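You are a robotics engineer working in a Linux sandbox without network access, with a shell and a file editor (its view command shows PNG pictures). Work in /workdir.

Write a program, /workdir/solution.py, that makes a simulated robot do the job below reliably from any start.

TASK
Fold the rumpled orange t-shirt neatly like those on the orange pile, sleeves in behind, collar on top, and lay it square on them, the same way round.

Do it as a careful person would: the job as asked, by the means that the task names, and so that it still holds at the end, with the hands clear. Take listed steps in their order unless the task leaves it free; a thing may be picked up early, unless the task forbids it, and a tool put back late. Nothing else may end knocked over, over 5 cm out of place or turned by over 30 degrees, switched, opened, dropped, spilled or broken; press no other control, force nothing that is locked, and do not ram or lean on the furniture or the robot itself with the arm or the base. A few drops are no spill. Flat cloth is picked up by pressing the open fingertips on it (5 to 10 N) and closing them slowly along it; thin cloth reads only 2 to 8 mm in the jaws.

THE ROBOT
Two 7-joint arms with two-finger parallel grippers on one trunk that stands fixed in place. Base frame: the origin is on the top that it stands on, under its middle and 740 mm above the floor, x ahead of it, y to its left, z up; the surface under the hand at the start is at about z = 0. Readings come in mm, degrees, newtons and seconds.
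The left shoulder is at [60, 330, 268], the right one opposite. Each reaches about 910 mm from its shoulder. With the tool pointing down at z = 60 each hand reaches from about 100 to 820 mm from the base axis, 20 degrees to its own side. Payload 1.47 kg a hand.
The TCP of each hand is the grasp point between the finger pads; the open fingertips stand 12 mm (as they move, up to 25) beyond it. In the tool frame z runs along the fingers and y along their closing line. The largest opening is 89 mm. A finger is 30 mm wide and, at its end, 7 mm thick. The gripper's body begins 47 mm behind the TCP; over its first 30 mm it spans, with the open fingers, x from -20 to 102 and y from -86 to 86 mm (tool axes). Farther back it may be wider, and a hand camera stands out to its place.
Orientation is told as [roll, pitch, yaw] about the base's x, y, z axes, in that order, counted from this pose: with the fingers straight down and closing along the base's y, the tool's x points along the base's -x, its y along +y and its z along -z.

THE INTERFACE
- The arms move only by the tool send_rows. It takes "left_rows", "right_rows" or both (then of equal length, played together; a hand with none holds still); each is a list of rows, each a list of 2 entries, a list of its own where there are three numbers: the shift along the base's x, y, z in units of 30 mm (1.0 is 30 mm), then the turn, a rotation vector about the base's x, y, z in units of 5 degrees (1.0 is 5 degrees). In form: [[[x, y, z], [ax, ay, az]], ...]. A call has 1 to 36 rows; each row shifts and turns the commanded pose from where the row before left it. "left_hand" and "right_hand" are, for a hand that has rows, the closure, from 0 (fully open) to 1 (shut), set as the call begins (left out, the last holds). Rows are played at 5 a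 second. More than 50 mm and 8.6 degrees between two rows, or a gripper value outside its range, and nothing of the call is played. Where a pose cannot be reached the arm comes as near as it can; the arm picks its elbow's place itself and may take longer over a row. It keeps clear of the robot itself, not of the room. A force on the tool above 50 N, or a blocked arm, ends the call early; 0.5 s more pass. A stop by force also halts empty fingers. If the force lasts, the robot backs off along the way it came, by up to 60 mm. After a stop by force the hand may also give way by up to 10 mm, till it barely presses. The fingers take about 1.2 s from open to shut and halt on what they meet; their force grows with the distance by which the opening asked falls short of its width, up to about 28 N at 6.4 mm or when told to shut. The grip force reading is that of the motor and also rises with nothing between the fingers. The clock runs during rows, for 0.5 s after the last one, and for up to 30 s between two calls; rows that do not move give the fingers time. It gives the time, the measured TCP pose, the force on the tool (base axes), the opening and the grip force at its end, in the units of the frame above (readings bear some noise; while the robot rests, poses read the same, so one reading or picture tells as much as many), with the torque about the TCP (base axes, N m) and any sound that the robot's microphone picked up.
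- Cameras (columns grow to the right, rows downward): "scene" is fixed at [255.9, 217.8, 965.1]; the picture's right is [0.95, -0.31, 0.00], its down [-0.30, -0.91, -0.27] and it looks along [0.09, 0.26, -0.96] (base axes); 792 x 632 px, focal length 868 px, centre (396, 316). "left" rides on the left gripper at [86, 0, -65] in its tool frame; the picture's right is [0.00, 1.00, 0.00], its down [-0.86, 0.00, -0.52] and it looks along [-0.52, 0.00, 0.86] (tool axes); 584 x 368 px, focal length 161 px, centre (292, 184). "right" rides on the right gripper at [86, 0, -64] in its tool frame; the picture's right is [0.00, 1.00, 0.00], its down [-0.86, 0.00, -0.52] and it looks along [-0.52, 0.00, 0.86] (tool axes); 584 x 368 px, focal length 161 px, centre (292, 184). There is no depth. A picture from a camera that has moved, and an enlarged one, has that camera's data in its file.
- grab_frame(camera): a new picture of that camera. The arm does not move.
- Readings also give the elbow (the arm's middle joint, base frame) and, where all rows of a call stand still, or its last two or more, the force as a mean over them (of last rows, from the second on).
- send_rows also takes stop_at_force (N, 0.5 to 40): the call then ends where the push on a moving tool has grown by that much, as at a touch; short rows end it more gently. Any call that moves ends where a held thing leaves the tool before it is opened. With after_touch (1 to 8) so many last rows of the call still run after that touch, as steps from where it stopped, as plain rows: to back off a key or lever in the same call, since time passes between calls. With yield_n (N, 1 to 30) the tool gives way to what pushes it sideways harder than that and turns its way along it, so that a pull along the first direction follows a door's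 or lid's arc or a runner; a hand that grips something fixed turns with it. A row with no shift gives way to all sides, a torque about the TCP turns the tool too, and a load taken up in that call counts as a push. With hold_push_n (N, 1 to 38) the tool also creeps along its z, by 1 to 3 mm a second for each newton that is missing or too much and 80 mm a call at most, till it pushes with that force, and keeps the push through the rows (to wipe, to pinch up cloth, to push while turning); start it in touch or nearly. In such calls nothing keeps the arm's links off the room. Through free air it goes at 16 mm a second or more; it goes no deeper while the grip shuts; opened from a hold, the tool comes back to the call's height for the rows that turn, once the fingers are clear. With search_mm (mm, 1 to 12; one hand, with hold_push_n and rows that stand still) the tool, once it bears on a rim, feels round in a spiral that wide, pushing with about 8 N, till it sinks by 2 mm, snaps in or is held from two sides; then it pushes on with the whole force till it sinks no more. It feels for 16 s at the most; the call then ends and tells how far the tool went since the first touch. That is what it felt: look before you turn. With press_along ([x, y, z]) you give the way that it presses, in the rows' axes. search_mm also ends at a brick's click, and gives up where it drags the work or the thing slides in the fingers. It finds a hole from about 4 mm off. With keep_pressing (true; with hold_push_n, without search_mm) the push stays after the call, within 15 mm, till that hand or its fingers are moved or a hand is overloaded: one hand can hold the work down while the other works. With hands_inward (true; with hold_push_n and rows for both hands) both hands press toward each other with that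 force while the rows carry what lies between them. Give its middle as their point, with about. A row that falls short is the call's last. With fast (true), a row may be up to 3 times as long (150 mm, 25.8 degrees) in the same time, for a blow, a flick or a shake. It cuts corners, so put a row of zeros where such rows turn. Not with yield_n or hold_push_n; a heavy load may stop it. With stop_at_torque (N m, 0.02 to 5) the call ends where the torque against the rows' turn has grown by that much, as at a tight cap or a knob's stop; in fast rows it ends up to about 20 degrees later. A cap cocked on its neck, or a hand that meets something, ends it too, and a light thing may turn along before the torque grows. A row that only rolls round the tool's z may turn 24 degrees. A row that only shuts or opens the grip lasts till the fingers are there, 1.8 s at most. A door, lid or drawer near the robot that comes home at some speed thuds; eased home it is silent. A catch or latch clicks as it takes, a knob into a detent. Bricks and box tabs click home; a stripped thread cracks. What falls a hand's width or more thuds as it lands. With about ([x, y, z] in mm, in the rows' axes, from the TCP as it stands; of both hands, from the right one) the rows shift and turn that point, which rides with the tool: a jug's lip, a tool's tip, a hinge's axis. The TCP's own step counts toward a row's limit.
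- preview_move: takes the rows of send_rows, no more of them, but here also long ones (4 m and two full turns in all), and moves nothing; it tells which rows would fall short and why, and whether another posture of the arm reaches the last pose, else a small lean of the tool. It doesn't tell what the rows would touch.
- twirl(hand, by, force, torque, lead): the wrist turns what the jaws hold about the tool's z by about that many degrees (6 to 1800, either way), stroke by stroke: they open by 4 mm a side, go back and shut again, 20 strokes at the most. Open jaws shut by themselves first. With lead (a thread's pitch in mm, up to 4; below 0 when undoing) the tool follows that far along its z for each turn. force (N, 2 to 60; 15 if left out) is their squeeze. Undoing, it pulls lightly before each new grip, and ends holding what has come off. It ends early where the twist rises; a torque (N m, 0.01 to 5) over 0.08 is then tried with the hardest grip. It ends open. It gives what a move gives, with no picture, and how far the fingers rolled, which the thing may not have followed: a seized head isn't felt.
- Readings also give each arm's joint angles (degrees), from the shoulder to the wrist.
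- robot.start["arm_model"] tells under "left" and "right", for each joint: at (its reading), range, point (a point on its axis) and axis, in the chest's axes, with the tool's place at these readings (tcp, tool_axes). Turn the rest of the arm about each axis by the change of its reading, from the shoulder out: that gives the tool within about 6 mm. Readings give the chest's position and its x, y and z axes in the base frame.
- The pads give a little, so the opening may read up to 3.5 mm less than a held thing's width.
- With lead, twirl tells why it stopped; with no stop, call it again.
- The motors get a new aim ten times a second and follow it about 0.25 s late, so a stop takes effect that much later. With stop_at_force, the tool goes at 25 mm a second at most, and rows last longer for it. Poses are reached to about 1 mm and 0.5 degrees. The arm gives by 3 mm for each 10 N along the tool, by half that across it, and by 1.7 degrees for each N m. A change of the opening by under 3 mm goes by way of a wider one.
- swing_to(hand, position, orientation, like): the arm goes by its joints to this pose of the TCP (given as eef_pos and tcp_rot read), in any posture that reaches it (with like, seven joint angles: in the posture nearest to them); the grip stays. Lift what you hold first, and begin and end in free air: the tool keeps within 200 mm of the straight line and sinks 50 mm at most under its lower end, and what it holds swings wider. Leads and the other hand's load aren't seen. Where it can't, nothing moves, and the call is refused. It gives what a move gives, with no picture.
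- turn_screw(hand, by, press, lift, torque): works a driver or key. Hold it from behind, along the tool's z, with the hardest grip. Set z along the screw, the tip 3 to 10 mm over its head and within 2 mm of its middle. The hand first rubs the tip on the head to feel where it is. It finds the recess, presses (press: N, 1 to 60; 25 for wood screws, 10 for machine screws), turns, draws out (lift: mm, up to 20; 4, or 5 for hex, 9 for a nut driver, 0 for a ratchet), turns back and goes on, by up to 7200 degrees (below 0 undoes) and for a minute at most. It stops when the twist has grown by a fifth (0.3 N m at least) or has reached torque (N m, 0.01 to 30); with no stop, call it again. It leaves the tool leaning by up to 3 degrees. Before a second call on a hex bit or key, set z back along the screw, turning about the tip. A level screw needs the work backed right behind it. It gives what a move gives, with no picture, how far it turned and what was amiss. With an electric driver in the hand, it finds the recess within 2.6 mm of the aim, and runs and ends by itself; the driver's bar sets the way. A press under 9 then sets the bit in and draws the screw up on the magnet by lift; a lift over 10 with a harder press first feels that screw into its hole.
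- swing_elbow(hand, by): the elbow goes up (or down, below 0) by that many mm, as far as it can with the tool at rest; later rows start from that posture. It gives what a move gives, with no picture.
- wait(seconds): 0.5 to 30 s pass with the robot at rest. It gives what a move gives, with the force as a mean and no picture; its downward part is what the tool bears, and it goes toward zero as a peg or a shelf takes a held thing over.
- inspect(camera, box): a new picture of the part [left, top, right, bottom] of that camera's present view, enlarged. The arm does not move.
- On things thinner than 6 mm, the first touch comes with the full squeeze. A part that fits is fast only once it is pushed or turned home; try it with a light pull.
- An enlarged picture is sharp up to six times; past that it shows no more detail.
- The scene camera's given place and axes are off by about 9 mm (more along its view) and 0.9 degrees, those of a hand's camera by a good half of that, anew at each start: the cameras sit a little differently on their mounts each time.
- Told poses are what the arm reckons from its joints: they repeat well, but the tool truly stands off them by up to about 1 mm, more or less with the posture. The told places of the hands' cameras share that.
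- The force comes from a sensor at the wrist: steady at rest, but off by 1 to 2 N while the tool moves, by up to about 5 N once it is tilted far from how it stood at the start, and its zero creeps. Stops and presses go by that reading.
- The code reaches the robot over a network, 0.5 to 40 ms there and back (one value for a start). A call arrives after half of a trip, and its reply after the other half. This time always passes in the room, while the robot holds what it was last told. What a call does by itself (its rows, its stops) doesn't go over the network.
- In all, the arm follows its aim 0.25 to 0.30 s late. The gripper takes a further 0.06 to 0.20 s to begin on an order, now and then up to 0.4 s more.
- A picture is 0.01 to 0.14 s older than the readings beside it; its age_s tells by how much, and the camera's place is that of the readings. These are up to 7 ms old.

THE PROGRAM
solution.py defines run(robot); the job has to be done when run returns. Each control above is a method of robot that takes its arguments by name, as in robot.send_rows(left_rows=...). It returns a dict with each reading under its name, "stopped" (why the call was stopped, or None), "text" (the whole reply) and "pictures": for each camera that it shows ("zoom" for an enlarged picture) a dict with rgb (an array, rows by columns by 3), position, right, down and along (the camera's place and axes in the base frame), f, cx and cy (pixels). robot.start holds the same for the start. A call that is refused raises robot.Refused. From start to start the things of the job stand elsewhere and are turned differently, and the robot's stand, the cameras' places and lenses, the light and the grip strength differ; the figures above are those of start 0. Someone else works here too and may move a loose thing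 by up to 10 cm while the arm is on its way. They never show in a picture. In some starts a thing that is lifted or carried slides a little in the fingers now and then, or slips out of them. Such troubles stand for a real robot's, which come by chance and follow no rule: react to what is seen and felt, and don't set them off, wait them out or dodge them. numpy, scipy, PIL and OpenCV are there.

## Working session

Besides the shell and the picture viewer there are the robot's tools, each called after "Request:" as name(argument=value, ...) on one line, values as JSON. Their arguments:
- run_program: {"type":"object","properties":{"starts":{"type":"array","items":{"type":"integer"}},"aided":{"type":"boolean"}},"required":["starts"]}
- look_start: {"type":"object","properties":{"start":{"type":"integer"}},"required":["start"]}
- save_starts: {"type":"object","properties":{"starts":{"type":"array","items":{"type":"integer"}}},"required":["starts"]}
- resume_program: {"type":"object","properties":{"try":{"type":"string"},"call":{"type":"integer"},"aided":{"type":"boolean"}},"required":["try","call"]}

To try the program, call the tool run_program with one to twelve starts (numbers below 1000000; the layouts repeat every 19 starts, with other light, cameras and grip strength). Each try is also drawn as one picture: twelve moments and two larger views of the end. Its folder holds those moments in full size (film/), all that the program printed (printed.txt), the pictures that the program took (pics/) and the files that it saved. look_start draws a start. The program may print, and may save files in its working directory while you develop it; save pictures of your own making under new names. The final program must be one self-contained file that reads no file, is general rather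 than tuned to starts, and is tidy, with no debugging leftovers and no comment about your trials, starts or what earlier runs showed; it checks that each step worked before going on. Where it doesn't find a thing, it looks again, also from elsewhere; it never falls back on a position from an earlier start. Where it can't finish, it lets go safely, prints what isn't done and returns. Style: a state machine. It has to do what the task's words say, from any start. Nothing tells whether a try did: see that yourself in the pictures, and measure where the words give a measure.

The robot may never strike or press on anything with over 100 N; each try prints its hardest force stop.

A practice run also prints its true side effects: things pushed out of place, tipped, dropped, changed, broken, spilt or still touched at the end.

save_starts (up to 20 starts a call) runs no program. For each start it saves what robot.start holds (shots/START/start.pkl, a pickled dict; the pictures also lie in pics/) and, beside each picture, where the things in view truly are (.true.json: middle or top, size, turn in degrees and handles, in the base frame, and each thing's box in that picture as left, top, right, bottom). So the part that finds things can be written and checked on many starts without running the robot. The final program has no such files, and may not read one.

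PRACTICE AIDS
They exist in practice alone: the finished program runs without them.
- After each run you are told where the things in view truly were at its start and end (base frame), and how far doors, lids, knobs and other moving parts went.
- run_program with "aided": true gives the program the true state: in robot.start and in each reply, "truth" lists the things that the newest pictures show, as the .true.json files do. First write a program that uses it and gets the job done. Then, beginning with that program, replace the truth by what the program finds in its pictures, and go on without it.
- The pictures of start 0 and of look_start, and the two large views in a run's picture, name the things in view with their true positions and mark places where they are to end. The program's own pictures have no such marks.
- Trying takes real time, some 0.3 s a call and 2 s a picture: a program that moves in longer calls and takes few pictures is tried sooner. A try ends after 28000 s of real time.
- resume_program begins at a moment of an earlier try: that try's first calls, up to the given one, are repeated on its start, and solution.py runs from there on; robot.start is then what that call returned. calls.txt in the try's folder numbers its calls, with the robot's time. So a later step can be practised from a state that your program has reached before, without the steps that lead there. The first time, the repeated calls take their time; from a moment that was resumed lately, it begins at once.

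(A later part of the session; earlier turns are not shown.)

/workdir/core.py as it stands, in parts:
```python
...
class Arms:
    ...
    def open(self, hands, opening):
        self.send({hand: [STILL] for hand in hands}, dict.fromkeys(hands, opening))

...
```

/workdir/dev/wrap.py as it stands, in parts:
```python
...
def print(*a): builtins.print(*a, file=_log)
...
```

```bash
cd /workdir/runs && python3 - <<'E'
import re,glob,collections
rows=[]
for f in sorted(glob.glob('/workdir/runs/04[0-8]*/log.txt')):
    L=open(f).read().split('\n'); ev=[]
    for i,l in enumerate(L):
        m=re.match(r'   area (\d+) ink (\d+) fit (\S+)',l)
        if m: ev.append(('a',int(m[1])//1000,int(m[2]),float(m[3])))
        m=re.match(r'== (turn_over|fold_far_side|shake_out|recover) ',l)
        if m:
            n=[int(x) for x in re.findall(r'-?\d+',L[i+1])] if 'grip' in L[i+1] else []
            ev.append((m[1],n))
    for i,e in enumerate(ev):
        if e[0]=='turn_over' and len(e[1])>5 and i+2<len(ev) and ev[i+1][0]=='a' and ev[i-1][0]=='a':
            rest=[x[0] for x in ev[i+1:] if x[0]!='a']
            k=next((j for j,x in enumerate(rest) if x!='turn_over'),None)
            rows.append((e[1][4],ev[i-1][1],ev[i+1][1],None if k is None else (rest[k][:4],k),f.split('/')[3],e[1][7] if len(e[1])>7 else 0))
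for a in sorted({r[0] for r in rows}):
    R=[r for r in rows if r[0]==a]
    print(a,len(R),'mean area before %.0f after %.0f'%(sum(r[1] for r in R)/len(R),sum(r[2] for r in R)/len(R)),collections.Counter(r[3] for r in R).most_common(8))
    if a>160: print('    ',[(r[1],r[2],r[3]) for r in R][:14])
E
```

```text
98 1 mean area before 171 after 142 [(('fold', 2), 1)]
102 2 mean area before 166 after 144 [(('fold', 2), 2)]
142 125 mean area before 131 after 143 [(('fold', 0), 40), (('fold', 1), 21), (('shak', 0), 21), (('fold', 2), 19), (('shak', 1), 6), (('fold', 4), 5), (('shak', 3), 4), (('fold', 3), 3)]
175 1 mean area before 103 after 151 [(('shak', 1), 1)]
     [(103, 151, ('shak', 1))]
210 5 mean area before 123 after 155 [(('fold', 1), 2), (('fold', 3), 2), (('shak', 0), 1)]
     [(80, 105, ('shak', 0)), (141, 170, ('fold', 1)), (119, 171, ('fold', 3)), (137, 167, ('fold', 1)), (136, 162, ('fold', 3))]
245 8 mean area before 132 after 168 [(('fold', 1), 6), (('shak', 2), 1), (('fold', 3), 1)]
     [(142, 172, ('shak', 2)), (129, 169, ('fold', 1)), (136, 167, ('fold', 1)), (137, 169, ('fold', 1)), (126, 162, ('fold', 1)), (140, 169, ('fold', 1)), (120, 161, ('fold', 1)), (125, 171, ('fold', 3))]
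```

```bash
cd /workdir && ls && wc -l solution.py src/*.py && cmp solution.py runs/049_start107/solution.py && echo same
```

```text
__pycache__
core.py
dev
pics
runs
shots
solution.py
src
src_0833
src_1200
src_1320
start0
  1283 solution.py
   377 src/a_vision.py
   257 src/b_arms.py
   649 src/c_job.py
  2566 total
same
```

```bash
cd /workdir && cat src/c_job.py
```

```text
# ------------------------------------------------------------------- the job

OVERVIEW = Aim(vec(437, 499, 564), 15, 22)      # the left hand looks down on the folding place
ASIDE = {'left': Aim(vec(380, 690, 420), 45), 'right': Aim(vec(380, -330, 300), 0)}
FOLDING_PLACE = [(x, y, 0) for x in (110, 640) for y in (170, 790)]
LANE = 405.                  # x along which the shirt is drawn out
NEAREST = 192.               # least x for the right fingertips before the left arm's foot
HANGING_ROLL = 22.           # the fingers point toward the robot while the shirt hangs there
RIGHT_REACH = 825.
BOARD_MARGINS = (45., 34.)   # the pile's board stands out so far at its ends and its sides
FINGER_SPREAD = 22.          # an open fingertip stands so far from the middle of a pinch
FINGER_ROOM = 22.            # and its own middle keeps so far from the board and other laundry
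FOLD_LINE = vec((117, 41), (113, LENGTH - 18))      # where the shirt is pinched to fold a side
CREASE = FOLD_LINE - ((15, 4), (11, 0))             # and where that side then bends
HEM_INSET, CREASE_INSET = 20., 18.                  # the hem is laid, and the halves pinched, so far from the crease

# The way of the held crease over the pile, as distances to the left of its middle and heights over its top:
# first to lay the hanging side on the pile, then to lay the front back over it.
LAYING_UNDER = ((68, 375), (-52, 280), (-147, 205), (-107, 175), (-52, 135))
LAYING_OVER = ((-17, 140), (35, 90), (71, 30))
USUAL_DROP = 352.            # how far the shirt hangs from the crease when it goes that way

MOST_TURNS, MOST_TUCKS, MOST_SETBACKS = 8, 2, 25
MOST_SECONDS = 1500.         # no new attempt is begun after this

Grip = namedtuple('Grip', 'top bottom top_mark bottom_mark')
Grip.__doc__ = 'Places on the table for the right and the left hand, and the points of the pattern that they take.'
Tuft = namedtuple('Tuft', 'along across length')
Tuft.__doc__ = 'A tip of cloth, in the axes of the pile, and how far it stands out from the side of the shirt.'


def around(centre, z, radius):
    return [at(corner, z) for corner in rectangle(centre, 0, 2 * radius, 2 * radius)]


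def grasp(hand, point, heading, z=0.):
    """An aim at the point, as near to the heading (or its reverse) as the arm's reach allows."""
    straight = azimuth(hand, point)
    freedom = np.interp(span(hand, point), (240, 340, 700, 760, 820), (15, 90, 90, 40, 22))
    heading = np.clip(wrap(heading, straight + 10, 180), straight - freedom, straight + freedom)
    crowded = np.interp(span('left', point), (250, 320), (1, 0)) if hand == 'right' else 0
    if crowded:              # lean away from the left arm
        heading = np.clip(heading, straight - 20 + 35 * crowded, straight + 30)
    return Aim(at(point, z), heading, 30 * crowded)


def below_top_edge(across):
    return vec(across, 18 + np.interp(across, *np.transpose([NECK, SHOULDER_SEAM, SLEEVE_TIP])))


def hanging_place(end, axis):
    """Where the right hand starts from to lay the shirt down square to the axis and finish at the end."""
    forward = unit(axis - 90)
    return end - forward * (end[0] - NEAREST) / forward[0]


def straight_edge(points, along):
    """A robust line through the points: where it is at each place along the given bearing, and its bearing."""
    s, t = (points @ turning(along)).T
    slope, offset = least_squares(lambda p: p[0] * (s - s.mean()) + p[1] - t, (0, np.median(t)),
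                                  loss='soft_l1', f_scale=1.5).x
    return turning(along) @ vec(s.mean(), offset), along + math.degrees(math.atan(slope))


class Strip:
    """A shirt that lies face down with its far side folded over, in axes along that crease."""

    def __init__(self, shirt, guess):
        self.origin, self.angle = shirt.centre, guess
        for band in (55, 30):
            along, across = self.local(shirt.outline).T
            far = across < across.min() + band
            far &= (along > along[far].min() + 45) & (along < along[far].max() - 30)
            if far.sum() < 90:
                raise Setback('there is no long crease to be seen')
            self.origin, self.angle = straight_edge(shirt.outline[far], self.angle)
        self.outline = self.local(shirt.outline)
        self.waviness = float(np.percentile(abs(self.outline[far, 1]), 90))
        collar = OUTLINE[(abs(OUTLINE[:, 0]) < 85) & (OUTLINE[:, 1] < 40)]
        middle = self.table(vec(min(self.ends(across)[0] for across in range(20, 190, 5)), CREASE[0, 0]))
        move, self.collar_miss = shirt.snap(middle + collar[:, ::-1] @ turning(self.angle).T, middle)
        top, self.collar = self.local(move(middle))
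        self.origin = self.table(vec(top, 0))
        self.outline = self.local(shirt.outline)

    def local(self, points):
        """Distances from the collar toward the hem, and from the crease toward the robot."""
        return (points - self.origin) @ turning(self.angle)

    def table(self, points):
        return self.origin + points @ turning(self.angle).T

    def ends(self, across):
        """Where the cloth begins and ends at that distance from the crease."""
        along = self.outline[abs(self.outline[:, 1] - across) < 3, 0]
        if len(along) < 2:
            raise Setback('the shirt is narrower than it should be')
        return float(along.min()), float(along.max())

    def width(self, first, last):
        """The width between these distances from the collar."""
        along, across = self.outline.T
        near = across[(along > first) & (along < last) & (across > 100)]
        return float(np.median(near)) if len(near) else 0.

    def drop(self):
        """The width at the near sleeve, by which the shirt will hang down from the crease."""
        return self.width(120, 190)


class Job:
    """The state machine: each state does one step and gives the state that follows."""

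    def __init__(self, robot):
        self.arms = Arms(robot)
        self.troubles = (Setback, robot.Refused, ValueError, IndexError)      # the last two: a senseless outline
        self.catalogue = fold_catalogue()
        self.pile = self.shirt = self.clearance = self.grip = self.axis = self.trailing = None
        self.table_edge, self.clutter = None, np.zeros(MAP_SHAPE, bool)
        self.drop = self.apart = self.offset = self.tuft = None
        self.turns = self.tucks = self.setbacks = 0
        self.placed = self.on_pile = False

    def run(self):
        state = self.survey
        while state:
            try:
                state = state()
            except self.troubles as trouble:
                print(f'{state.__name__}: {trouble}')
                self.setbacks += 1
                state = self.recover
            except Hopeless as trouble:
                return self.give_up(trouble)
        return print('The shirt lies folded on the pile.')

    def give_up(self, reason):
        try:
            self.let_go()
            self.withdraw()
        except self.troubles as trouble:
            print(f'The hands could not be withdrawn: {trouble}')
        print(f'Not done: the shirt does not lie neatly folded on the pile ({reason}).')

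    def time_left(self):
        return MOST_SECONDS - self.arms.readings['clock']

    # ---- looking

    def over_pile(self, hand, turn, height, ahead=0.):
        """An aim, turned from the arm's direction, that puts the hand's camera above the pile or ahead of it."""
        heading = azimuth(hand, self.pile.centre) + turn
        axes = tool_axes(heading, 14, 0)
        camera = at(self.pile.centre + ahead * unit(heading), self.pile.top + height)
        return Aim(camera - axes @ vec(86, 0, -65) + tip_offset(axes), heading, 14)

    def pile_view(self, hand, z, radius=190):
        return View(self.arms.picture(hand, around(self.pile.centre, z, radius)), z)

    def withdraw(self):
        """Both hands go up to where they look from, clear of everything, and the arms unwind."""
        arms = self.arms
        aims = {'left': OVERVIEW, 'right': self.over_pile('right', 70, 380, 20) if self.pile else ASIDE['right']}

        def go():
            arms.move(pace=48, rest=1, openings=dict.fromkeys(HANDS, FULL_OPENING), **{h: [aims[h]] for h in HANDS})
        if any(arms.tip(hand)[2] < 60 for hand in HANDS):
            arms.move(**{hand: arms.shifted(hand, 70 * UP) for hand in HANDS})
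        try:
            go()
        except Setback:
            arms.swing('right', ASIDE['right'])
            arms.swing('left', OVERVIEW)
            go()
        for hand in filter(arms.wound_up, HANDS):
            arms.swing(hand, aims[hand])

    def sight_print(self, hand):
        """The camera and the middle of the pile's print, if all of it is in view."""
        view = self.pile_view(hand, self.pile.top)
        pile, score = match_print(self.pile, view, 110, 15)
        whole = sample(morph(view.cloth & view.seen, cv2.MORPH_ERODE, 15), print_of(pile)).all()
        return [(view.camera, print_middle(view, pile))] if score > .75 and whole else []

    def circle_pile(self, hand):
        """Sightings of the print from opposite sides, near and far, straight and aslant."""
        sightings = []
        for turn, height, ahead in ((90, 280, 0), (90, 400, 140), (-90, 400, -30), (-90, 280, 90)):
            self.arms.move(pace=48, rest=1, **{hand: [self.over_pile(hand, turn, height, ahead)]})
            sightings += self.sight_print(hand)
        return sightings

    def survey(self):
        """Find the pile, set both hand cameras true on its print, and map what is in the way."""
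        arms = self.arms
        arms.move(pace=48, left=[OVERVIEW], openings={'left': FULL_OPENING})
        for place in ((430, 30, 330), (400, -120, 430), (330, 100, 430)):
            arms.move(right=[Aim(vec(*place), azimuth('right', place) + 120, 10)],
                      openings={'right': FULL_OPENING})
            self.pile = find_pile(View(arms.picture('right'), 40))
            if self.pile:
                break
        else:
            raise Hopeless('no pile of folded shirts is to be seen')
        sightings = {'right': self.circle_pile('right')}
        arms.move(pace=48, right=[ASIDE['right']])
        sightings['left'] = self.sight_print('left')
        arms.move(pace=48, left=[Aim(vec(520, 280, 400), 20)])
        sightings['left'] += self.circle_pile('left')
        if min(map(len, sightings.values())) < 3:
            raise Setback('the print on the pile was not seen from all sides')
        heights = []
        for hand in HANDS:
            arms.mount[hand], height = calibrate(sightings[hand])
            heights.append(height)
        arms.move(pace=48, left=[Aim(vec(520, 280, 400), -40), OVERVIEW])
        self.withdraw()
        pile = find_pile(self.pile_view('right', float(np.mean(heights)), 280))
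        if not pile:
            raise Setback('the pile could not be measured')
        self.pile = pile
        view = View(arms.picture('left'), 0)
        table = view.table[int(300 - MAP_ORIGIN[1]):int(700 - MAP_ORIGIN[1])]
        self.table_edge = float(np.flatnonzero(table.mean(0) > .2).max(initial=0) + MAP_ORIGIN[0])
        self.map_clutter(view)
        return self.assess

    def map_clutter(self, view):
        """Note how far each place is from the board and other things; what the shirt hides stays as it was."""
        self.clutter = view.clutter() | self.clutter & ~view.table
        self.clutter[:, int(self.table_edge - 15 - MAP_ORIGIN[0]):] = False
        board = draw([footprint(self.pile, *BOARD_MARGINS)])
        others = self.clutter & ~morph(board, cv2.MORPH_DILATE, 31)
        self.clearance = -depth_in(board | morph(others, cv2.MORPH_DILATE, 15))

    def room(self, spots, heading):
        """How far the open fingertips keep from the board and other things in a pinch at each spot."""
        return np.min([sample(self.clearance, spots + side * FINGER_SPREAD * unit(heading + 90))
                       for side in (-1, 0, 1)], axis=0)

    def follow_pile(self, hand):
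        """Note where the pile is now; tells whether its print was seen."""
        pile, score = match_print(self.pile, self.pile_view(hand, self.pile.top, 240), 120, 30)
        if score > .8 and (dist(pile.centre, self.pile.centre) > 6 or abs(pile.angle - self.pile.angle) > 3):
            self.pile = pile
        return score > .8

    def find_shirt(self, camera):
        view = View(camera, 3)
        shadow = pile_shadow(self.pile, view, 14)
        found = outlines(morph(view.cloth & ~shadow, cv2.MORPH_OPEN, 7), 2500)
        if not found:
            return None, view
        hidden = shadow | ~view.seen
        hidden[:, int(self.table_edge + 6 - MAP_ORIGIN[0]):] = True
        return Shirt(view, found[0], hidden), view

    def look(self):
        """Clear the view and find the shirt: at the folding place, else anywhere on the table."""
        self.withdraw()
        self.follow_pile('right')
        for hand, part in (('left', FOLDING_PLACE), ('left', None), ('right', None)):
            shirt, view = self.find_shirt(self.arms.picture(hand, part))
            if shirt and (part is None or sample(morph(view.seen, cv2.MORPH_ERODE, 7), shirt.outline).mean() > .93):
                if hand == 'left':
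                    self.map_clutter(view)
                self.shirt = shirt
                return shirt
        return None

    # ---- spreading the shirt

    def roomy(self, spot, direction, most):
        """The spot, or the first place a little way on, where the fingers have cloth under them and room."""
        spots = spot + np.arange(0, most + 1, 4.)[:, None] * unit(direction)
        free = (self.room(spots, direction) >= FINGER_ROOM) & (sample(self.shirt.depth, spots) > 4)
        return spots[free][0] if free.any() else None

    def cleared(self, grip):
        """The grip, its ends moved toward each other until the fingers have room there."""
        heading = bearing(grip.bottom - grip.top)
        top, bottom = self.roomy(grip.top, heading, 28), self.roomy(grip.bottom, heading + 180, 76)
        if top is None or bottom is None:
            return None
        return Grip(top, bottom, grip.top_mark + (0, dist(top, grip.top)),
                    grip.bottom_mark - (0, dist(bottom, grip.bottom)))

    def hem_corner(self, side):
        """A place just inside that side's hem corner and the bearing out of the corner, if it lies free."""
        shirt, pose = self.shirt, self.shirt.pose
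        corner = HEM_CORNER * (side, 1)
        if pose.covered(corner):
            return None
        outward = bearing(pose.place(corner) - pose.place(corner - vec(side * 60, 80)))
        point = shirt.within(shirt.corner(pose.place(corner), unit(outward)) - 22 * unit(outward), 11)
        return (point, outward) if point[0] < self.table_edge - 6 and span('left', point) > 170 else None

    def side_grip(self, side, across):
        """A point of the top edge that far from the middle, and that side's hem corner, if both lie free."""
< truncated lines 302-369 >
...  if not self.placed and self.follow_pile('right'):
            raise Hopeless('the shirt is nowhere to be seen')
        pile = self.pile
        self.grip = grasp('left', pile.centre + turning(pile.angle) @ vec(30, 40), pile.angle, pile.top + 15)
        self.on_pile = True
        self.arms.move(right=[ASIDE['right']])
        return self.shake_out

    def draw_out(self):
        """Hang the shirt from the left hand and lay it out long, its lowest tip toward the right hand."""
        arms = self.arms
        start = max(240., footprint(self.pile)[:, 1].max() + 50)
        tip = arms.tip('left')
        way = [vec(tip[0], tip[1], max(tip[2], 130)), vec(LANE, max(start, (tip[1] + start) / 2), max(tip[2], 450)),
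               vec(LANE, start, 610)]
        arms.move(rest=2, left=[Aim(point, azimuth('left', point)) for point in way])
        way = [vec(LANE, start, 590), vec(LANE + 35, start + 470, 158)]
        arms.move(pace=36, left=[Aim(point, azimuth('left', point)) for point in way])
        self.trailing = vec(0, -1)

    def shake_out(self):
        """Lift the shirt by one end; if it comes out long, the right hand takes the other."""
        arms = self.arms
        folded, self.on_pile, self.turns = self.on_pile, False, 0
        if dist(self.grip.tip[:2], arms.tip('right')[:2]) < 300:
            arms.move(right=[ASIDE['right']])
        arms.pinch(38 if folded else 30, left=self.grip)
        self.draw_out()
        arms.move(right=[Aim(vec(400, 120, 300), 55, 25)], openings={'right': FULL_OPENING})
        shirt, _ = self.find_shirt(arms.picture('right', [(x, y, 0) for x in (250, 630) for y in (200, 650)]))
        if shirt is None:
            raise Setback('the hanging end was not seen')
        point, outward = self.loose_end(shirt, 20)
        if span('right', point) < RIGHT_REACH and not folded:
            self.grip = grasp('right', point, outward)
            return self.spread
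        arms.move(left=arms.shifted('left', vec(0, 10, 50 - arms.tip('left')[2])), right=[ASIDE['right']])
        arms.release(vec(0, 1), ['left'], 40)
        arms.move(left=[Aim(at(point, 200), azimuth('left', point))])
        self.grip = grasp('left', *self.loose_end(shirt, 14))
        return self.shake_out

    def by_left_shoulder(self):
        """Whether the right hand is near the left shoulder, on the side where that bulges out."""
        left, right = map(self.arms.tip, HANDS)
        return span('left', right) < 260 and right[1] < left[1]

    def hang(self, middle, axis, apart, most):
        """Raise the shirt between the hands and draw it taut; gives the width to hold it at."""
        arms = self.arms
        ways = {}
        for hand, side in (('left', 1), ('right', -1)):
            aim, goal = arms.aim(hand), middle + at(side * apart / 2 * unit(axis), 0)
            raised = at(aim.tip + .25 * (goal - aim.tip), max(aim.tip[2], 140))
            roll = HANGING_ROLL if hand == 'right' and self.by_left_shoulder() else 0
            ways[hand] = [Aim(raised, (aim.heading + 80) / 2, 0, roll), Aim(goal, 80, 0, HANGING_ROLL)]
        arms.move(pace=38, **ways)
        return arms.stretch(most - apart, 11)

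    def lay(self, end, axis, width, hanging):
        """Lower the hanging shirt away from the robot, so that its lowest tip trails and the rest does not slide."""
        along, forward = unit(axis), unit(axis - 90)
        travel = (end[0] - NEAREST) / forward[0]
        steps = [(travel, hanging, HANGING_ROLL), (min(travel, 366), 355, HANGING_ROLL), (40, 45, 0), (0, 12, 0)]
        right = [Aim(at(end - back * forward, z), 75, 0, roll) for back, z, roll in steps]
        self.arms.move(pace=34, right=right,
                       left=[Aim(aim.tip + at(width * along, 0), axis - 10, 0, aim.roll) for aim in right])
        self.arms.release(forward)
        self.trailing = -forward

    def spread(self):
        """Stretch the shirt between its two ends and lay it down."""
        arms = self.arms
        arms.pinch(right=self.grip)
        apart = dist(arms.tip('left'), arms.tip('right')) - 10
        axis, far = 95, self.table_edge - 22
        end = vec(far, max(130, max(y - .6 * (far - x) + 50 for x, y in footprint(self.pile))))
        width = self.hang(at(hanging_place(end, axis) + 250 * unit(axis), 430), axis, apart, 620)
        self.lay(end, axis, width, 390)
        return self.assess

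    def free_place(self, grip, next_marks, margin):
        """Where the right hand is to lay the shirt down, and its axis, so that the marks can be pinched next."""
        to_line = turning(bearing(grip.bottom_mark - grip.top_mark) - 90)
        outline, marks = ((points - grip.top_mark) @ to_line * (.92, 1) - (0, 6)
                          for points in (OUTLINE[OUTLINE[:, 0] < grip.top_mark[0]], next_marks))
        options = []
        weights = np.where(next_marks[:, 1] > LENGTH / 2, .15, 1)
        for axis in range(82, 101):
            for y in range(230, 312, 4):
                end = vec(self.table_edge - margin + min(0, axis - 86) * 7.5, y)
                lying = sample(self.clearance, end + outline @ turning(axis - 90).T)
                pinched = self.room(end + marks @ turning(axis - 90).T, axis)
                cost = (weights @ np.maximum(0, FINGER_ROOM + 12 - pinched) ** 2 + .05 * max(0, 10 - lying.min()) ** 2
                        + (axis - 92) ** 2 + y / 10)
                options.append((cost, axis, end))
        return min(options, key=lambda option: option[0])[1:]

    def turn_by(self, grip, next_marks, margin):
        """Take shoulder and hem, let the shirt hang from them, and lay it down away from the robot."""
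        arms = self.arms
        heading, length = bearing(grip.bottom - grip.top), dist(grip.top_mark, grip.bottom_mark)
        apart = min(dist(grip.top, grip.bottom), length) - 15
        arms.pinch(right=grasp('right', grip.top, heading), left=grasp('left', grip.bottom, heading))
        self.axis, end = self.free_place(grip, next_marks, margin)
        hanging = min(415, grip.top_mark[0] + 285)
        middle = hanging_place(end, self.axis) + length / 2 * unit(self.axis)
        width = self.hang(at(middle, hanging + 40), self.axis, apart, length + 70)
        self.lay(end, self.axis, width, hanging)

    def turn_over(self):
        self.turn_by(self.grip, FOLD_LINE * (-1, 1), 14)
        return self.assess

    # ---- folding it

    def fold_far_side(self):
        """Turned over along its fold line, the shirt lands face down with that side on its back."""
        self.turn_by(self.grip, CREASE - (10, 0), 42)
        return self.fold_in_half

    def look_at_strip(self):
        shirt = self.look()
        if shirt is None or len(shirt.ink) > 400:
            raise Setback('the shirt does not lie face down')
        strip = Strip(shirt, self.axis)
        self.axis = strip.angle
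        if strip.waviness > 9 or strip.collar_miss > 4.5:
            raise Setback('the shirt does not lie straight')
        return strip

    def fold_in_half(self):
        """Carry the hem end of the crease over to the shoulder."""
        arms, strip = self.arms, self.look_at_strip()
        shoulder, hem = strip.ends(16)
        middles = [strip.width(first, first + 70) - HALF_WIDTH for first in (260, 330, 400)]
        if not 455 < hem < 520 or max(abs(middle - strip.collar) for middle in middles) > 24:
            raise Setback('the crease does not run along the shirt')
        if not 86 < strip.collar < 126:
            raise Setback('the collar would not be in the middle')
        if strip.drop() < USUAL_DROP - 17 and self.turns < MOST_TURNS:
            raise Setback('the shirt lies in pleats')
        start, end = strip.table(vec((hem - 14, 16), (shoulder + 22, HEM_INSET)))
        heading = strip.angle - 90
        arms.pinch(46, left=Aim(at(start, 0), heading))
        arms.move(pace=26, left=[Aim(at(start + share * (end - start), z), heading, 0, 30 * share)
                                 for share, z in ((.03, 40), (.3, 150), (.6, 150), (.9, 65), (1, 22))])
        arms.release(-unit(strip.angle), ['left'])
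        return self.lift_by_crease

    def carry(self, pace, *stations, rest=0):
        """Take the held crease through the stations (middle, axis, lean of the left hand, lean of the right)."""
        ways = {'left': [], 'right': []}
        for middle, axis, left, right in stations:
            half = at(self.apart / 2 * unit(axis), 0)
            ways['left'].append(Aim(middle + half, axis, *left))
            ways['right'].append(Aim(middle - half, axis, *right))
        self.arms.move(pace, rest, **ways)

    def lift_by_crease(self):
        """Pinch both halves at the ends of the crease and let the shirt hang from it."""
        arms, strip = self.arms, self.look_at_strip()
        shoulder, fold = strip.ends(14)
        if not 220 < fold < 275:
            raise Setback('the shirt is not folded in half')
        self.drop = strip.drop()
        first, last = max(shoulder, 22) + 20, fold - 20
        self.apart, self.offset = last - first + 8, (first + last - fold) / 2 - 1
        top, bottom = strip.table(vec((first, CREASE_INSET), (last, CREASE_INSET)))
        arms.pinch(46, 8, right=grasp('right', top, strip.angle, 4)._replace(roll=10),
                   left=Aim(at(bottom, 4), strip.angle, 0, 10))
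        middle, back = (top + bottom) / 2, unit(strip.angle + 90)
        self.carry(32, (at(middle + 20 * back, 100), 85, (0, 0), (10, 0)),
                   (at(middle + 90 * back - (0, 40), self.pile.top + 380), 80, (-5, -10), (10, 0)))
        return self.lay_on_pile

    def station(self, across, height, along=0.):
        """The crease over the pile and along it; the hands lean so that the arms keep clear of each other."""
        pile = self.pile
        place = pile.centre + turning(pile.angle) @ vec(self.offset + along, across)
        return at(place, pile.top + height), pile.angle, (-10, across / 16 - 32), (3, 3 + across / 7.5)

    def lay_on_pile(self):
        """Lay the near side on the pile, and the front back over it so that the print is on top."""
        arms = self.arms
        shift = np.clip(1.1 * (USUAL_DROP - self.drop), -27, 14)
        first = self.station(LAYING_UNDER[0][0] + shift, 400)
        self.carry(32, (vec(420, first[0][1] + 50, first[0][2]), 55, (-10, -30), (8, 8)), first, rest=2)
        self.placed, self.tucks = True, 0
        *way, last = ([self.station(across + shift, height, -2) for across, height in LAYING_UNDER]
                      + [self.station(across, height, 3) for across, height in LAYING_OVER])
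        self.carry(20, *way, (last[0], last[1] + 2, *last[2:]))
        arms.open(HANDS, 24)
        away = unit(self.pile.angle + 90)
        arms.move(pace=20, **{hand: arms.shifted(hand, at(34 * away, 3), at(40 * away, 80)) for hand in HANDS})
        arms.move(left=[Aim(vec(400, 330, 330), 30)])
        return self.check

    def check(self):
        """The new print must lie over the old one, and nothing may stick out."""
        self.withdraw()
        faults = self.faults(self.arms.picture('right', around(self.pile.centre, self.pile.top, 240)))
        if not faults and self.tuft.length > 11 and self.tucks < MOST_TUCKS:
            return self.tuck_in
        if not faults and self.tuft.length < 15:
            return None
        faults = ' and '.join(faults) or 'something sticks out'
        if self.time_left() < 250:
            raise Hopeless(faults)
        print(f'check: {faults}')
        return self.take_from_pile

    def faults(self, camera):
        """What is amiss with the shirt on the pile; also notes what sticks out farthest at its sides."""
        pile = self.pile
        top, score = match_print(pile, View(camera, pile.top + 22), 60, 15)
        if score < .7:
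            return ['the print does not show smooth on top']
        outline = max(outlines(View(camera, pile.top + 20).cloth, 0), key=lambda found: draw([found]).sum())
        along, across = ((outline - pile.centre) @ turning(pile.angle)).T
        sides = [side * across[(side * across > 0) & (abs(along) < 85)] for side in (-1, 1)]
        body = [np.percentile(side, 20) for side in sides]
        beyond = abs(across) - np.where(across < 0, *body)
        worst = np.argmax(beyond)
        self.tuft = Tuft(along[worst], across[worst], beyond[worst])
        shift = (top.centre - pile.centre) @ turning(pile.angle) - (0, (body[1] - body[0]) / 2)
        return [fault for fault, found in (
            ('it lies off the pile', max(body) > 120 or abs(along).max() > 141 or not -28 < shift[0] < 12),
            ('it has the wrong size', not 192 < sum(body) < 226 or np.ptp(along) > 268 or self.tuft.length > 36),
            ('it lies askew', abs(top.angle - pile.angle) > 7 or abs(shift[1]) > 17)) if found]

    def tuck_in(self):
        """Push what sticks out back in with the side of the fingers, just above the old pile."""
        pile, (along, across, length) = self.pile, self.tuft
        self.tucks += 1

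        def aim(outward, height):
            place = pile.centre + turning(pile.angle) @ vec(along, across + np.sign(across) * outward)
            return Aim(at(place, pile.top + height), pile.angle)
        self.arms.move(right=[aim(30, 90), aim(30, 3)], openings={'right': 8})
        self.arms.move(pace=10, right=[aim(14 - 5 * self.tucks - length, 4), aim(25, 6), aim(25, 80)])
        return self.check

    # ---- when something went wrong

    def put_down(self):
        """Whatever is still held goes back onto the folding place."""
        arms = self.arms
        holding = [hand for hand in HANDS if arms.holds(hand)]
        keep = holding[0] if holding and max(arms.tip(hand)[2] for hand in holding) > 45 else None
        free = [hand for hand in HANDS if hand != keep]
        if self.by_left_shoulder() and arms.tip('right')[2] > 60:      # opening makes the hand wider
            arms.send(arms.rows_for({'right': arms.shifted('right', vec(35, -35, 0))}, 25))
        arms.open(free, 45)
        arms.move(**{hand: arms.shifted(hand, max(0, 130 - arms.tip(hand)[2]) * UP) for hand in free})
        if keep is None:
            return
        arms.move(**{free[0]: [ASIDE[free[0]]]})
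        if keep == 'left':
            self.draw_out()
            arms.move(left=arms.shifted('left', vec(0, 10, 50 - arms.tip('left')[2])))
        else:
            arms.move(right=[Aim(point, 65) for point in (vec(330, 200, 520), vec(300, 370, 480), vec(460, 340, 70))])
        arms.release(vec(0, 1), [keep], 40)

    def let_go(self):
        try:
            self.put_down()
        except Setback:
            self.arms.open(HANDS, FULL_OPENING)

    def recover(self):
        if self.setbacks > MOST_SETBACKS:
            raise Hopeless('too many steps went wrong')
        self.turns += 1
        self.let_go()
        return self.assess if self.table_edge else self.survey


def run(robot):
    Job(robot).run()
```

```bash
cd /workdir && sed -n 296,376p src/c_job.py
```

```text
        outward = bearing(pose.place(corner) - pose.place(corner - vec(side * 60, 80)))
        point = shirt.within(shirt.corner(pose.place(corner), unit(outward)) - 22 * unit(outward), 11)
        return (point, outward) if point[0] < self.table_edge - 6 and span('left', point) > 170 else None

    def side_grip(self, side, across):
        """A point of the top edge that far from the middle, and that side's hem corner, if both lie free."""
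        shirt, corner = self.shirt, self.hem_corner(side)
        mark = below_top_edge(across) * (side, 1)
        if corner is None or shirt.pose.covered(mark):
            return None
        to_table, miss = shirt.local(below_top_edge(across - 60) * (side, 1), 130)
        top = shirt.within(to_table(mark), 14)
        if miss > (6 if across < 240 else 10) or span('right', top) > RIGHT_REACH or span('left', top) < 150:
            return None
        if top[0] > self.table_edge - 6 or not -65 < bearing(corner[0] - top) < 150:
            return None
        return self.cleared(Grip(top, corner[0], below_top_edge(across), HEM_CORNER - (13, 18)))

    def fold_line(self, side):
        """The two ends of the line on which that side of a flat shirt is folded."""
        shirt, mirror = self.shirt, vec(side, 1)
        near_collar, collar_miss = shirt.local(vec(side * 30, 10), 125)
        near_hem, hem_miss = shirt.local(HEM_CORNER * mirror, 130)
        if collar_miss > 3.5 or hem_miss > 3.5 or abs(wrap(shirt.pose.angle)) > 30:
            return None
        shoulder, hem = near_collar(FOLD_LINE[0] * mirror), near_hem(FOLD_LINE[1] * mirror)
        return self.cleared(Grip(shoulder, hem, *CREASE)) if dist(shoulder, hem) > dist(*FOLD_LINE) - 28 else None

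    def loose_end(self, shirt, inset):
        """A grasp on the tip that hung lowest when the shirt was last laid down, else on its most outlying one."""
        points = shirt.outline[shirt.outline[:, 0] < self.table_edge - 5]
        offsets = points - shirt.centre
        scores = np.hypot(*offsets.T) if self.trailing is None else offsets @ self.trailing
        scores -= 8 * np.maximum(0, FINGER_ROOM + FINGER_SPREAD - sample(self.clearance, points))
        scores -= 3 * np.maximum(0, 190 - np.hypot(*(points - SHOULDER['left'][:2]).T))
        tip = points[np.argmax(scores)]
        outward = bearing(tip - points_of(shirt.mask & draw([rectangle(tip, 0, 140, 140)])).mean(0))
        return shirt.within(tip - inset * unit(outward), .6 * inset), outward

    def assess(self):
        """Look at the shirt and choose the step that brings it nearest to lying flat, face up."""
        if self.time_left() < 0:
            raise Hopeless('it could not be spread out and folded in time')
        shirt = self.look()
        if shirt is None:
            return self.take_from_pile
        if shirt.area > 75000:
            shirt.recognise(self.catalogue)
        last_held = self.grip.top_mark[0] - 10 if isinstance(self.grip, Grip) else math.inf
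        self.grip = None
        if shirt.fit > .86:
            near, far = sorted((1, -1), key=lambda side: shirt.pose.place(vec(side * 150, 150))[0])
            self.turns += 1
            line = self.fold_line(near) if shirt.fit > .92 and shirt.area > 132000 else None
            if line and len(shirt.ink) > 1000 and self.turns <= MOST_TURNS + 2:
                self.grip = line
                return self.fold_far_side
            if shirt.area > 96000 and self.turns <= (MOST_TURNS if shirt.area > 140000 else MOST_TURNS / 2):
                grips = (self.side_grip(side, across) for across in (142, 175, 210, 245) for side in (near, far)
                         if side == near or across < last_held)
                self.grip = next(filter(None, grips), line)
                if self.grip:
                    return self.turn_over
            corners = [(self.roomy(point, outward + 180, 48), outward)
                       for point, outward in filter(None, map(self.hem_corner, (near, far)))]
            corners = [corner for corner in corners if corner[0] is not None]
            if corners:
                self.grip = grasp('left', *max(corners, key=lambda corner: corner[0] @ (-1, .3)))
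        self.grip = self.grip or grasp('left', *self.loose_end(shirt, 14))
        return self.shake_out

    def take_from_pile(self):
        """The shirt is on the pile, or lost."""
        if not self.placed and self.follow_pile('right'):
            raise Hopeless('the shirt is nowhere to be seen')
        pile = self.pile
        self.grip = grasp('left', pile.centre + turning(pile.angle) @ vec(30, 40), pile.angle, pile.top + 15)
        self.on_pile = True
        self.arms.move(right=[ASIDE['right']])
        return self.shake_out
```

```bash
cd /workdir && cat runs/049_start107/printed.txt | head -50; cat dev/t13.py; cat dev/mk.sh; cat dev/fin2.py; ls runs | tail -30
```

```text
shake_out: the left hand caught no cloth
fold_in_half: the crease does not run along the shirt
turn_over: the right hand fell short: None
fold_in_half: the collar would not be in the middle
fold_in_half: the crease does not run along the shirt
Not done: the shirt does not lie neatly folded on the pile (it could not be spread out and folded in time).
from rp import *
from mock import *
Mock.swing_to=lambda s,**k: s.reply()
run=sys.argv[1]; d=setup(run); m,job=mock_job(int(run.split('start')[1])%19); job.pile=d['pile']; job.table_edge=d['edge']
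job.withdraw=lambda:None
for n in sys.argv[2:]:
    f=glob.glob('/workdir/runs/%s/pics/%03d_*.json'%(run,int(n)))[0]; job.cam=Camera(pic(f),d['left']); job.turns=0; job.trailing=vec(-1,0); job.grip=Grip(0,0,vec(142,53),0)
    nxt=job.assess(); sh=job.shirt
    print(n,sh.area,'%.2f'%sh.fit,nxt.__name__,I(np.array(job.grip)) if isinstance(job.grip,Grip) else I(job.grip.tip), end=' ')
    if sh.pose:
        near,far=sorted((1,-1),key=lambda side:sh.pose.place(vec(side*150,150))[0])
        print('near',[a for a in (142,175,210,245) if job.side_grip(near,a)],'far',[a for a in (142,175,210,245) if job.side_grip(far,a)],end=' ')
    try:
        s=Strip(sh,90); print('| strip c%.0f'%s.collar,[round(s.width(f,f+70)) for f in range(50,420,70)],I(s.ends(16)) if len(sh.ink)<400 and sh.area>120000 else '',end='')
    except Setback: pass
    print()
#!/bin/bash
# mk.sh 'python lines'  -> development build;  mk.sh final -> final build
cd /workdir
cat src/a_vision.py src/b_arms.py src/c_job.py > core.py
if [ "$1" = final ]; then cp core.py solution.py; else (cat core.py dev/wrap.py; echo "$1") > solution.py; fi
python3 -m py_compile solution.py && echo built
from rp import *
from mock import true_pile
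ims=[]
for run in sorted(os.path.basename(r) for pat in sys.argv[1:] for r in glob.glob('/workdir/runs/'+pat)):
    if 'Not done' in open('/workdir/runs/%s/printed.txt'%run).read(): continue
    d=setup(run); cam=Camera(pic(pics(run)[-1]),d['right']); T=true_pile(int(run.split('start')[1])%19); pile=d['pile']
    print(run,'pile err',I(pile.centre-T.centre),'%.1f'%(pile.angle-T.angle),round(pile.top),measure(pile,cam))
    plan=cam.plan(pile.top+20); k=1.25
    R=turning(T.angle+1); A=np.column_stack([R[:,1]/k,R[:,0]/k,T.centre-MAP_ORIGIN-R@vec(185,185)])
    im=np.ascontiguousarray(cv2.warpAffine(plan,A,(int(370*k),)*2,flags=cv2.WARP_INVERSE_MAP|cv2.INTER_LINEAR)[...,::-1])
    im=cv2.convertScaleAbs(im,alpha=225/np.percentile(im[...,2],90))
    for m,c in ((0,(255,255,0)),(25,(0,0,255))):
        cv2.rectangle(im,tuple(I(k*vec(185-107.5-m,185-122-m))),tuple(I(k*vec(185+107.5+m,185+122+m))),c,1)
    cv2.putText(im,run,(3,14),0,.5,(255,255,255)); ims.append(im)
sheet(ims,4,'/workdir/pics/b.jpg')
045_start69
045_start72
045_start73
045_start74
046_start4
047_start4
048_start76
048_start77
048_start80
048_start81
048_start82
048_start85
048_start86
048_start88
048_start90
048_start91
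048_start92
048_start93
049_start101
049_start102
049_start103
049_start106
049_start107
049_start108
049_start110
049_start113
049_start96
049_start97
049_start98
049_start99
```

```bash
cd /workdir && for r in runs/048_*; do echo "== $r"; grep -v '^ ' $r/printed.txt | cut -c1-110 | grep -E 'assess|turn_over|fold_far|shake|area|:' | head -3; done 2>/dev/null | head -30; echo; sed -n 1,60p runs/048_start77/printed.txt | cut -c1-150; cat dev/wrap.py | head -70
```

```text
== runs/048_start76
== runs/048_start77
== runs/048_start80
== runs/048_start81
== runs/048_start82
== runs/048_start85
== runs/048_start86
== runs/048_start88
== runs/048_start90
== runs/048_start91
== runs/048_start92
== runs/048_start93



# ======================================================= development wrapper
import os, pickle, time, builtins, traceback
_log = open('log.txt', 'a', buffering=1)
def print(*a): builtins.print(*a, file=_log)
START = int(os.getcwd().rsplit('start', 1)[1].split('_')[0])
I = lambda a: np.round(a).astype(int).tolist()
class Spy:
    def __init__(s, robot):
        s.r, s.start, s.Refused, s.k, s.t0, s.job, s.state = robot, robot.start, robot.Refused, CALL0, time.time(), None, ''
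    def send_rows(s, **kw):
        rep = s.r.send_rows(**kw); s.k += 1
        line = '#%d %.0fr %.1fs' % (s.k, time.time() - s.t0, rep['clock'])
        for h in HANDS:
            if h + '_rows' in kw:
                line += ' | %s %s F%s w%.1f ex%d' % (h[0].upper(), I(rep[h + '_eef_pos']), rep[h + '_contact_force'], rep[h + '_gripper_width'], rep[h + '_elbow'][0])
        print(line, ' '.join(k for k in kw if k in ('hold_push_n', 'stop_at_force')))
        for t in rep['text'].split('\n'):
            if ': [' not in t and not any(k in t for k in ('clock', 'gripper_width', 'finger_force', 'truth', 'so far', 'as much as was asked')): print('     !', t[:200])
        s.tell(rep)
        return rep
    def swing_elbow(s, **kw):
        b = s.job.arms.readings[kw['hand'] + '_elbow']; rep = s.r.swing_elbow(**kw); s.k += 1
        print('#%d %.0fr %.1fs swing %s' % (s.k, time.time() - s.t0, rep['clock'], kw['hand']), I(b), I(rep[kw['hand'] + '_elbow']), rep['stopped'] or '')
        return rep
    def swing_to(s, **kw):
        h = kw['hand']; b = s.job.arms.readings[h + '_joint angles']; rep = s.r.swing_to(**kw); s.k += 1
        print('#%d %.0fr %.1fs swing_to %s' % (s.k, time.time() - s.t0, rep['clock'], h), I(b), I(rep[h + '_joint angles']), I(rep[h + '_eef_pos']), rep['stopped'] or '')
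        return rep
    def tell(s, rep):
        for t in rep.get('truth') or []:
            if t['name'] == 'orange t-shirt' and VERBOSE: print('     truth', I(t['own_corners']), 'neck', I(t['neck']), t['lies_open'], 'top', t['top_z'])
    def keep(s, rep, cam, key):
        s.k += 1
        pic = dict(rep['pictures'][key]); pic['jpg'] = cv2.imencode('.jpg', pic.pop('rgb'), [1, 96])[1]
        j = s.job
        name = '%03d_%s_%s' % (s.k, s.state, cam)
        print('#%d picture %s' % (s.k, name))
        pickle.dump({'pic': pic, 'truth': rep.get('truth'), 'mount': j.arms.mount.get(cam), 'pile': tuple(j.pile) if j.pile else None, 'edge': j.table_edge, 'axis': j.axis}, open(name + '.pkl', 'wb'))
        return rep
    def grab_frame(s, camera): return s.keep(s.r.grab_frame(camera=camera), camera, camera)
    def inspect(s, camera, box): return s.keep(s.r.inspect(camera=camera, box=box), camera, 'zoom')
def save_job(job, name):
    d = {k: v for k, v in job.__dict__.items() if k not in ('arms', 'catalogue', 'shirt', 'clearance', 'pile') and not callable(v)}
    d['pile'] = tuple(job.pile) if job.pile else None
    d['grip'] = d['tuft'] = None
    pickle.dump((d, job.arms.mount, job.arms.first, job.arms.robot.start['arm_model']), open(name, 'wb'))
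def traced(name):
    f = getattr(Job, name)
    def g(self):
        spy = self.arms.robot; spy.state = name
        print('== %s (after call %d)' % (name, spy.k))
        if name in ('turn_over', 'fold_far_side'): print('   grip', I(np.array(self.grip)), round(bearing(self.grip[1] - self.grip[0])))
        if name in ('shake_out', 'spread'): print('   grip', I(self.grip.tip), round(self.grip.heading))
        if name in ('assess', 'fold_in_half', 'check'): print('#  joints', I(self.arms.readings['left_joint angles']), I(self.arms.readings['right_joint angles']))
        if STOP_AT(name, self): print('stopping'); return None
        try:
            return f(self)
        finally:
            if name == 'survey': print('   pile', np.round(self.pile.centre, 1), np.round(self.pile[1:5], 1), 'edge', self.table_edge, {h: np.round(m, 2).tolist() for h, m in self.arms.mount.items()})
            if name == 'assess' and self.shirt: print('   area', self.shirt.area, 'ink', len(self.shirt.ink), 'fit %.3f' % self.shirt.fit, self.shirt.pose and np.round(self.shirt.pose.values, 2).tolist())
            save_job(self, 'job.pk')
    g.__name__ = name
    setattr(Job, name, g)
for _n in ('survey', 'assess', 'take_from_pile', 'shake_out', 'spread', 'turn_over', 'fold_far_side', 'fold_in_half', 'fold_corner', 'lift_by_crease', 'lay_on_pile', 'tuck_in', 'check', 'recover'):
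    if hasattr(Job, _n): traced(_n)
_strip = Strip.__init__
def _s(self, shirt, guess):
    _strip(self, shirt, guess)
```

```bash
cd /workdir && python3 - <<'E'
import glob,re
for r in sorted(glob.glob('runs/048_*')+glob.glob('runs/045_*')):
    try: L=open(r+'/log.txt').read().split('\n')
    except Exception as e: print(r,e); continue
    out=[]
    for i,l in enumerate(L):
        m=re.match(r'   area (\d+) ink (\d+) fit ([\d.]+)',l)
        if m: out.append('[%dk%s]'%(int(m[1])/1000,'u' if int(m[2])>1000 else ''))
        m=re.match(r'== (\w+)',l)
        if m and m[1] in('turn_over','fold_far_side','shake_out','recover','lay_on_pile'):
            s={'turn_over':'TO','fold_far_side':'FOLD','shake_out':'SH','recover':'REC','lay_on_pile':'LAY'}[m[1]]
            if m[1]=='turn_over':
                g=eval(re.match(r'   grip (\[.*\])',L[i+1])[1]); s+=str(g[2][0])
            out.append(s)
    print(r[5:],' '.join(out))
E
```

```text
045_start57 [30k] SH [111k] SH [121k] TO142 [135ku] TO142 [157k] TO142 [154ku] FOLD LAY SH SH [81k] SH REC [81k] SH REC [65k] SH [86ku] SH [122k] TO142 [148k] TO175
045_start59 [30k] SH SH [117ku] TO142 [136k] TO245 [167k] TO142 [158ku] FOLD LAY
045_start61 [31k] SH SH [107ku] TO142 [141ku] TO210 [170k] TO142 [165ku] FOLD REC [129k] SH [121k] TO142 [160ku] FOLD LAY SH SH [81k] SH [141k] SH REC [141k] REC [141k] REC [141k] REC [141k] REC REC REC REC REC REC REC REC REC REC REC REC REC REC REC REC REC REC REC REC REC REC REC REC REC REC REC REC REC REC REC REC REC REC REC REC REC REC REC REC REC REC REC REC REC REC REC REC REC REC REC REC REC REC REC REC REC REC REC REC REC REC REC REC REC REC REC REC REC REC REC REC REC REC REC REC REC REC REC REC REC REC REC REC REC REC REC REC REC REC REC REC REC REC REC REC REC REC REC REC REC REC REC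 REC REC REC REC REC REC REC REC REC REC REC REC REC REC REC REC REC REC REC REC REC REC REC REC REC REC REC REC REC REC REC REC REC REC REC REC REC REC REC REC REC REC REC REC REC REC REC REC REC REC REC REC REC REC REC REC REC REC REC REC REC REC REC REC REC REC REC REC REC REC REC REC REC REC
045_start62 [30k] SH SH [125ku] TO142 [119ku] TO210 [171k] TO98 [142k] TO142 [154k] TO142 [151ku] FOLD LAY SH SH [118k] TO142 [131ku] TO142 [129k] TO142 [132ku] TO142 [116k] SH [90k] SH
045_start63 [30k] SH SH [121ku] TO142 [137ku] TO245 [169k] TO142 [152ku] FOLD LAY
045_start64 [30k] SH SH [120ku] TO142 [137ku] TO210 [167k] TO142 [158ku] FOLD LAY
045_start66 [31k] SH [112k] SH [117k] TO142 [131ku] SH [138k] SH [117ku] TO142 [139k] TO142 [141ku] TO142 [141k] TO142 [136ku] SH [95ku] SH [109k] SH [115k] SH [102k] TO142 [97k] SH
045_start68 [30k] SH [107k] SH [119k] TO142 [136ku] FOLD LAY SH SH [81ku] SH [113k] TO142 [137ku] TO142 [137k] TO142 [131ku] TO142 [139k] SH [82k] SH [71k] SH
045_start69 [31k] SH SH [83ku] SH [88ku] SH [116ku] TO142 [149k] TO142 [166ku] FOLD REC [147k] TO142 [144ku] TO142 [124k] SH [146k] SH [125k] SH [86k] SH [114k] SH
045_start72 [30k] SH [111k] SH [124k] TO142 [139ku] TO142 [160k] TO142 [159ku] FOLD LAY
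045_start73 [31k] SH SH [123ku] TO142 REC [50k] SH [90k] SH [108k] TO142 [148k] TO142 [164ku] FOLD LAY
045_start74 [30k] SH SH [115ku] TO142 [146ku] TO142 [167k] TO142 [162ku] FOLD LAY SH SH [64k] SH [142ku] SH [117k] TO142 [141ku] TO142 [157k] TO142 [158ku] FOLD REC REC REC REC REC REC REC REC REC REC REC REC REC REC REC REC REC REC REC REC REC REC REC REC REC REC REC REC REC REC REC REC REC REC REC REC REC REC REC REC REC REC REC REC REC REC REC REC REC REC REC REC REC REC REC REC REC REC REC REC REC REC REC REC REC REC REC REC REC REC REC REC REC REC REC REC REC REC REC REC REC REC REC REC REC REC REC REC REC REC REC REC REC REC REC REC REC REC REC REC REC REC REC REC REC REC REC REC REC REC REC REC REC REC REC REC REC REC REC REC REC REC REC REC REC REC REC REC REC REC REC REC REC REC REC REC REC REC REC REC REC REC REC REC REC REC REC REC REC REC REC REC REC REC REC REC REC REC REC REC REC REC REC REC REC REC REC REC REC REC REC REC REC REC REC REC REC REC REC
048_start76 [30k] SH [108k] SH [116k] TO142 [136ku] TO142 [151k] TO142 [155ku] FOLD LAY
048_start77 [30k] SH SH SH [115k] TO142 [140ku] FOLD REC [79k] SH [126k] SH [114k] TO142 [141ku] TO142 [148k] TO142 [150ku] TO142 [149k] TO142 [151ku] FOLD LAY SH SH [103ku] TO142 [123k] TO142 [138ku] SH
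048_start80 [30k] SH SH [88ku] SH [106k] TO142 [145k] TO142 [157ku] FOLD LAY
048_start81 [30k] SH SH [124ku] TO142 [136ku] TO210 [162k] TO102 [145k] TO142 [157k] TO142 [159ku] FOLD LAY
048_start82 [29k] SH SH [113ku] TO142 [126k] TO245 [162k] TO142 [148ku] FOLD LAY
048_start85 [30k] SH SH [105ku] TO142 [132ku] TO142 [165k] TO142 [165ku] FOLD LAY
048_start86 [30k] SH SH [119ku] TO142 [140ku] TO245 [169k] TO142 [166ku] FOLD LAY
048_start88 [30k] SH SH [77k] SH [129ku] TO142 REC [62k] SH [113k] TO142 [146k] TO142 [151ku] FOLD LAY
048_start90 [30k] SH SH [123ku] TO142 [120k] TO245 [161k] TO142 [161ku] FOLD LAY
048_start91 [30k] SH SH [90k] SH [116ku] TO142 [118k] SH [112k] SH [92k] SH [112k] TO142 [96k] SH [99k] TO142 [156k] TO142 [153ku] TO142 [155k] TO142 [143ku] TO142 [149k] TO142 [153ku] FOLD REC [121k] SH [86k] SH [80k] SH
048_start92 [30k] SH SH [119ku] TO142 [125k] TO245 [171k] TO102 [143k] TO142 [153k] TO142 [156ku] FOLD LAY
048_start93 [30k] SH SH [83k] SH [109ku] TO142 [141k] TO142 [157ku] FOLD LAY
```

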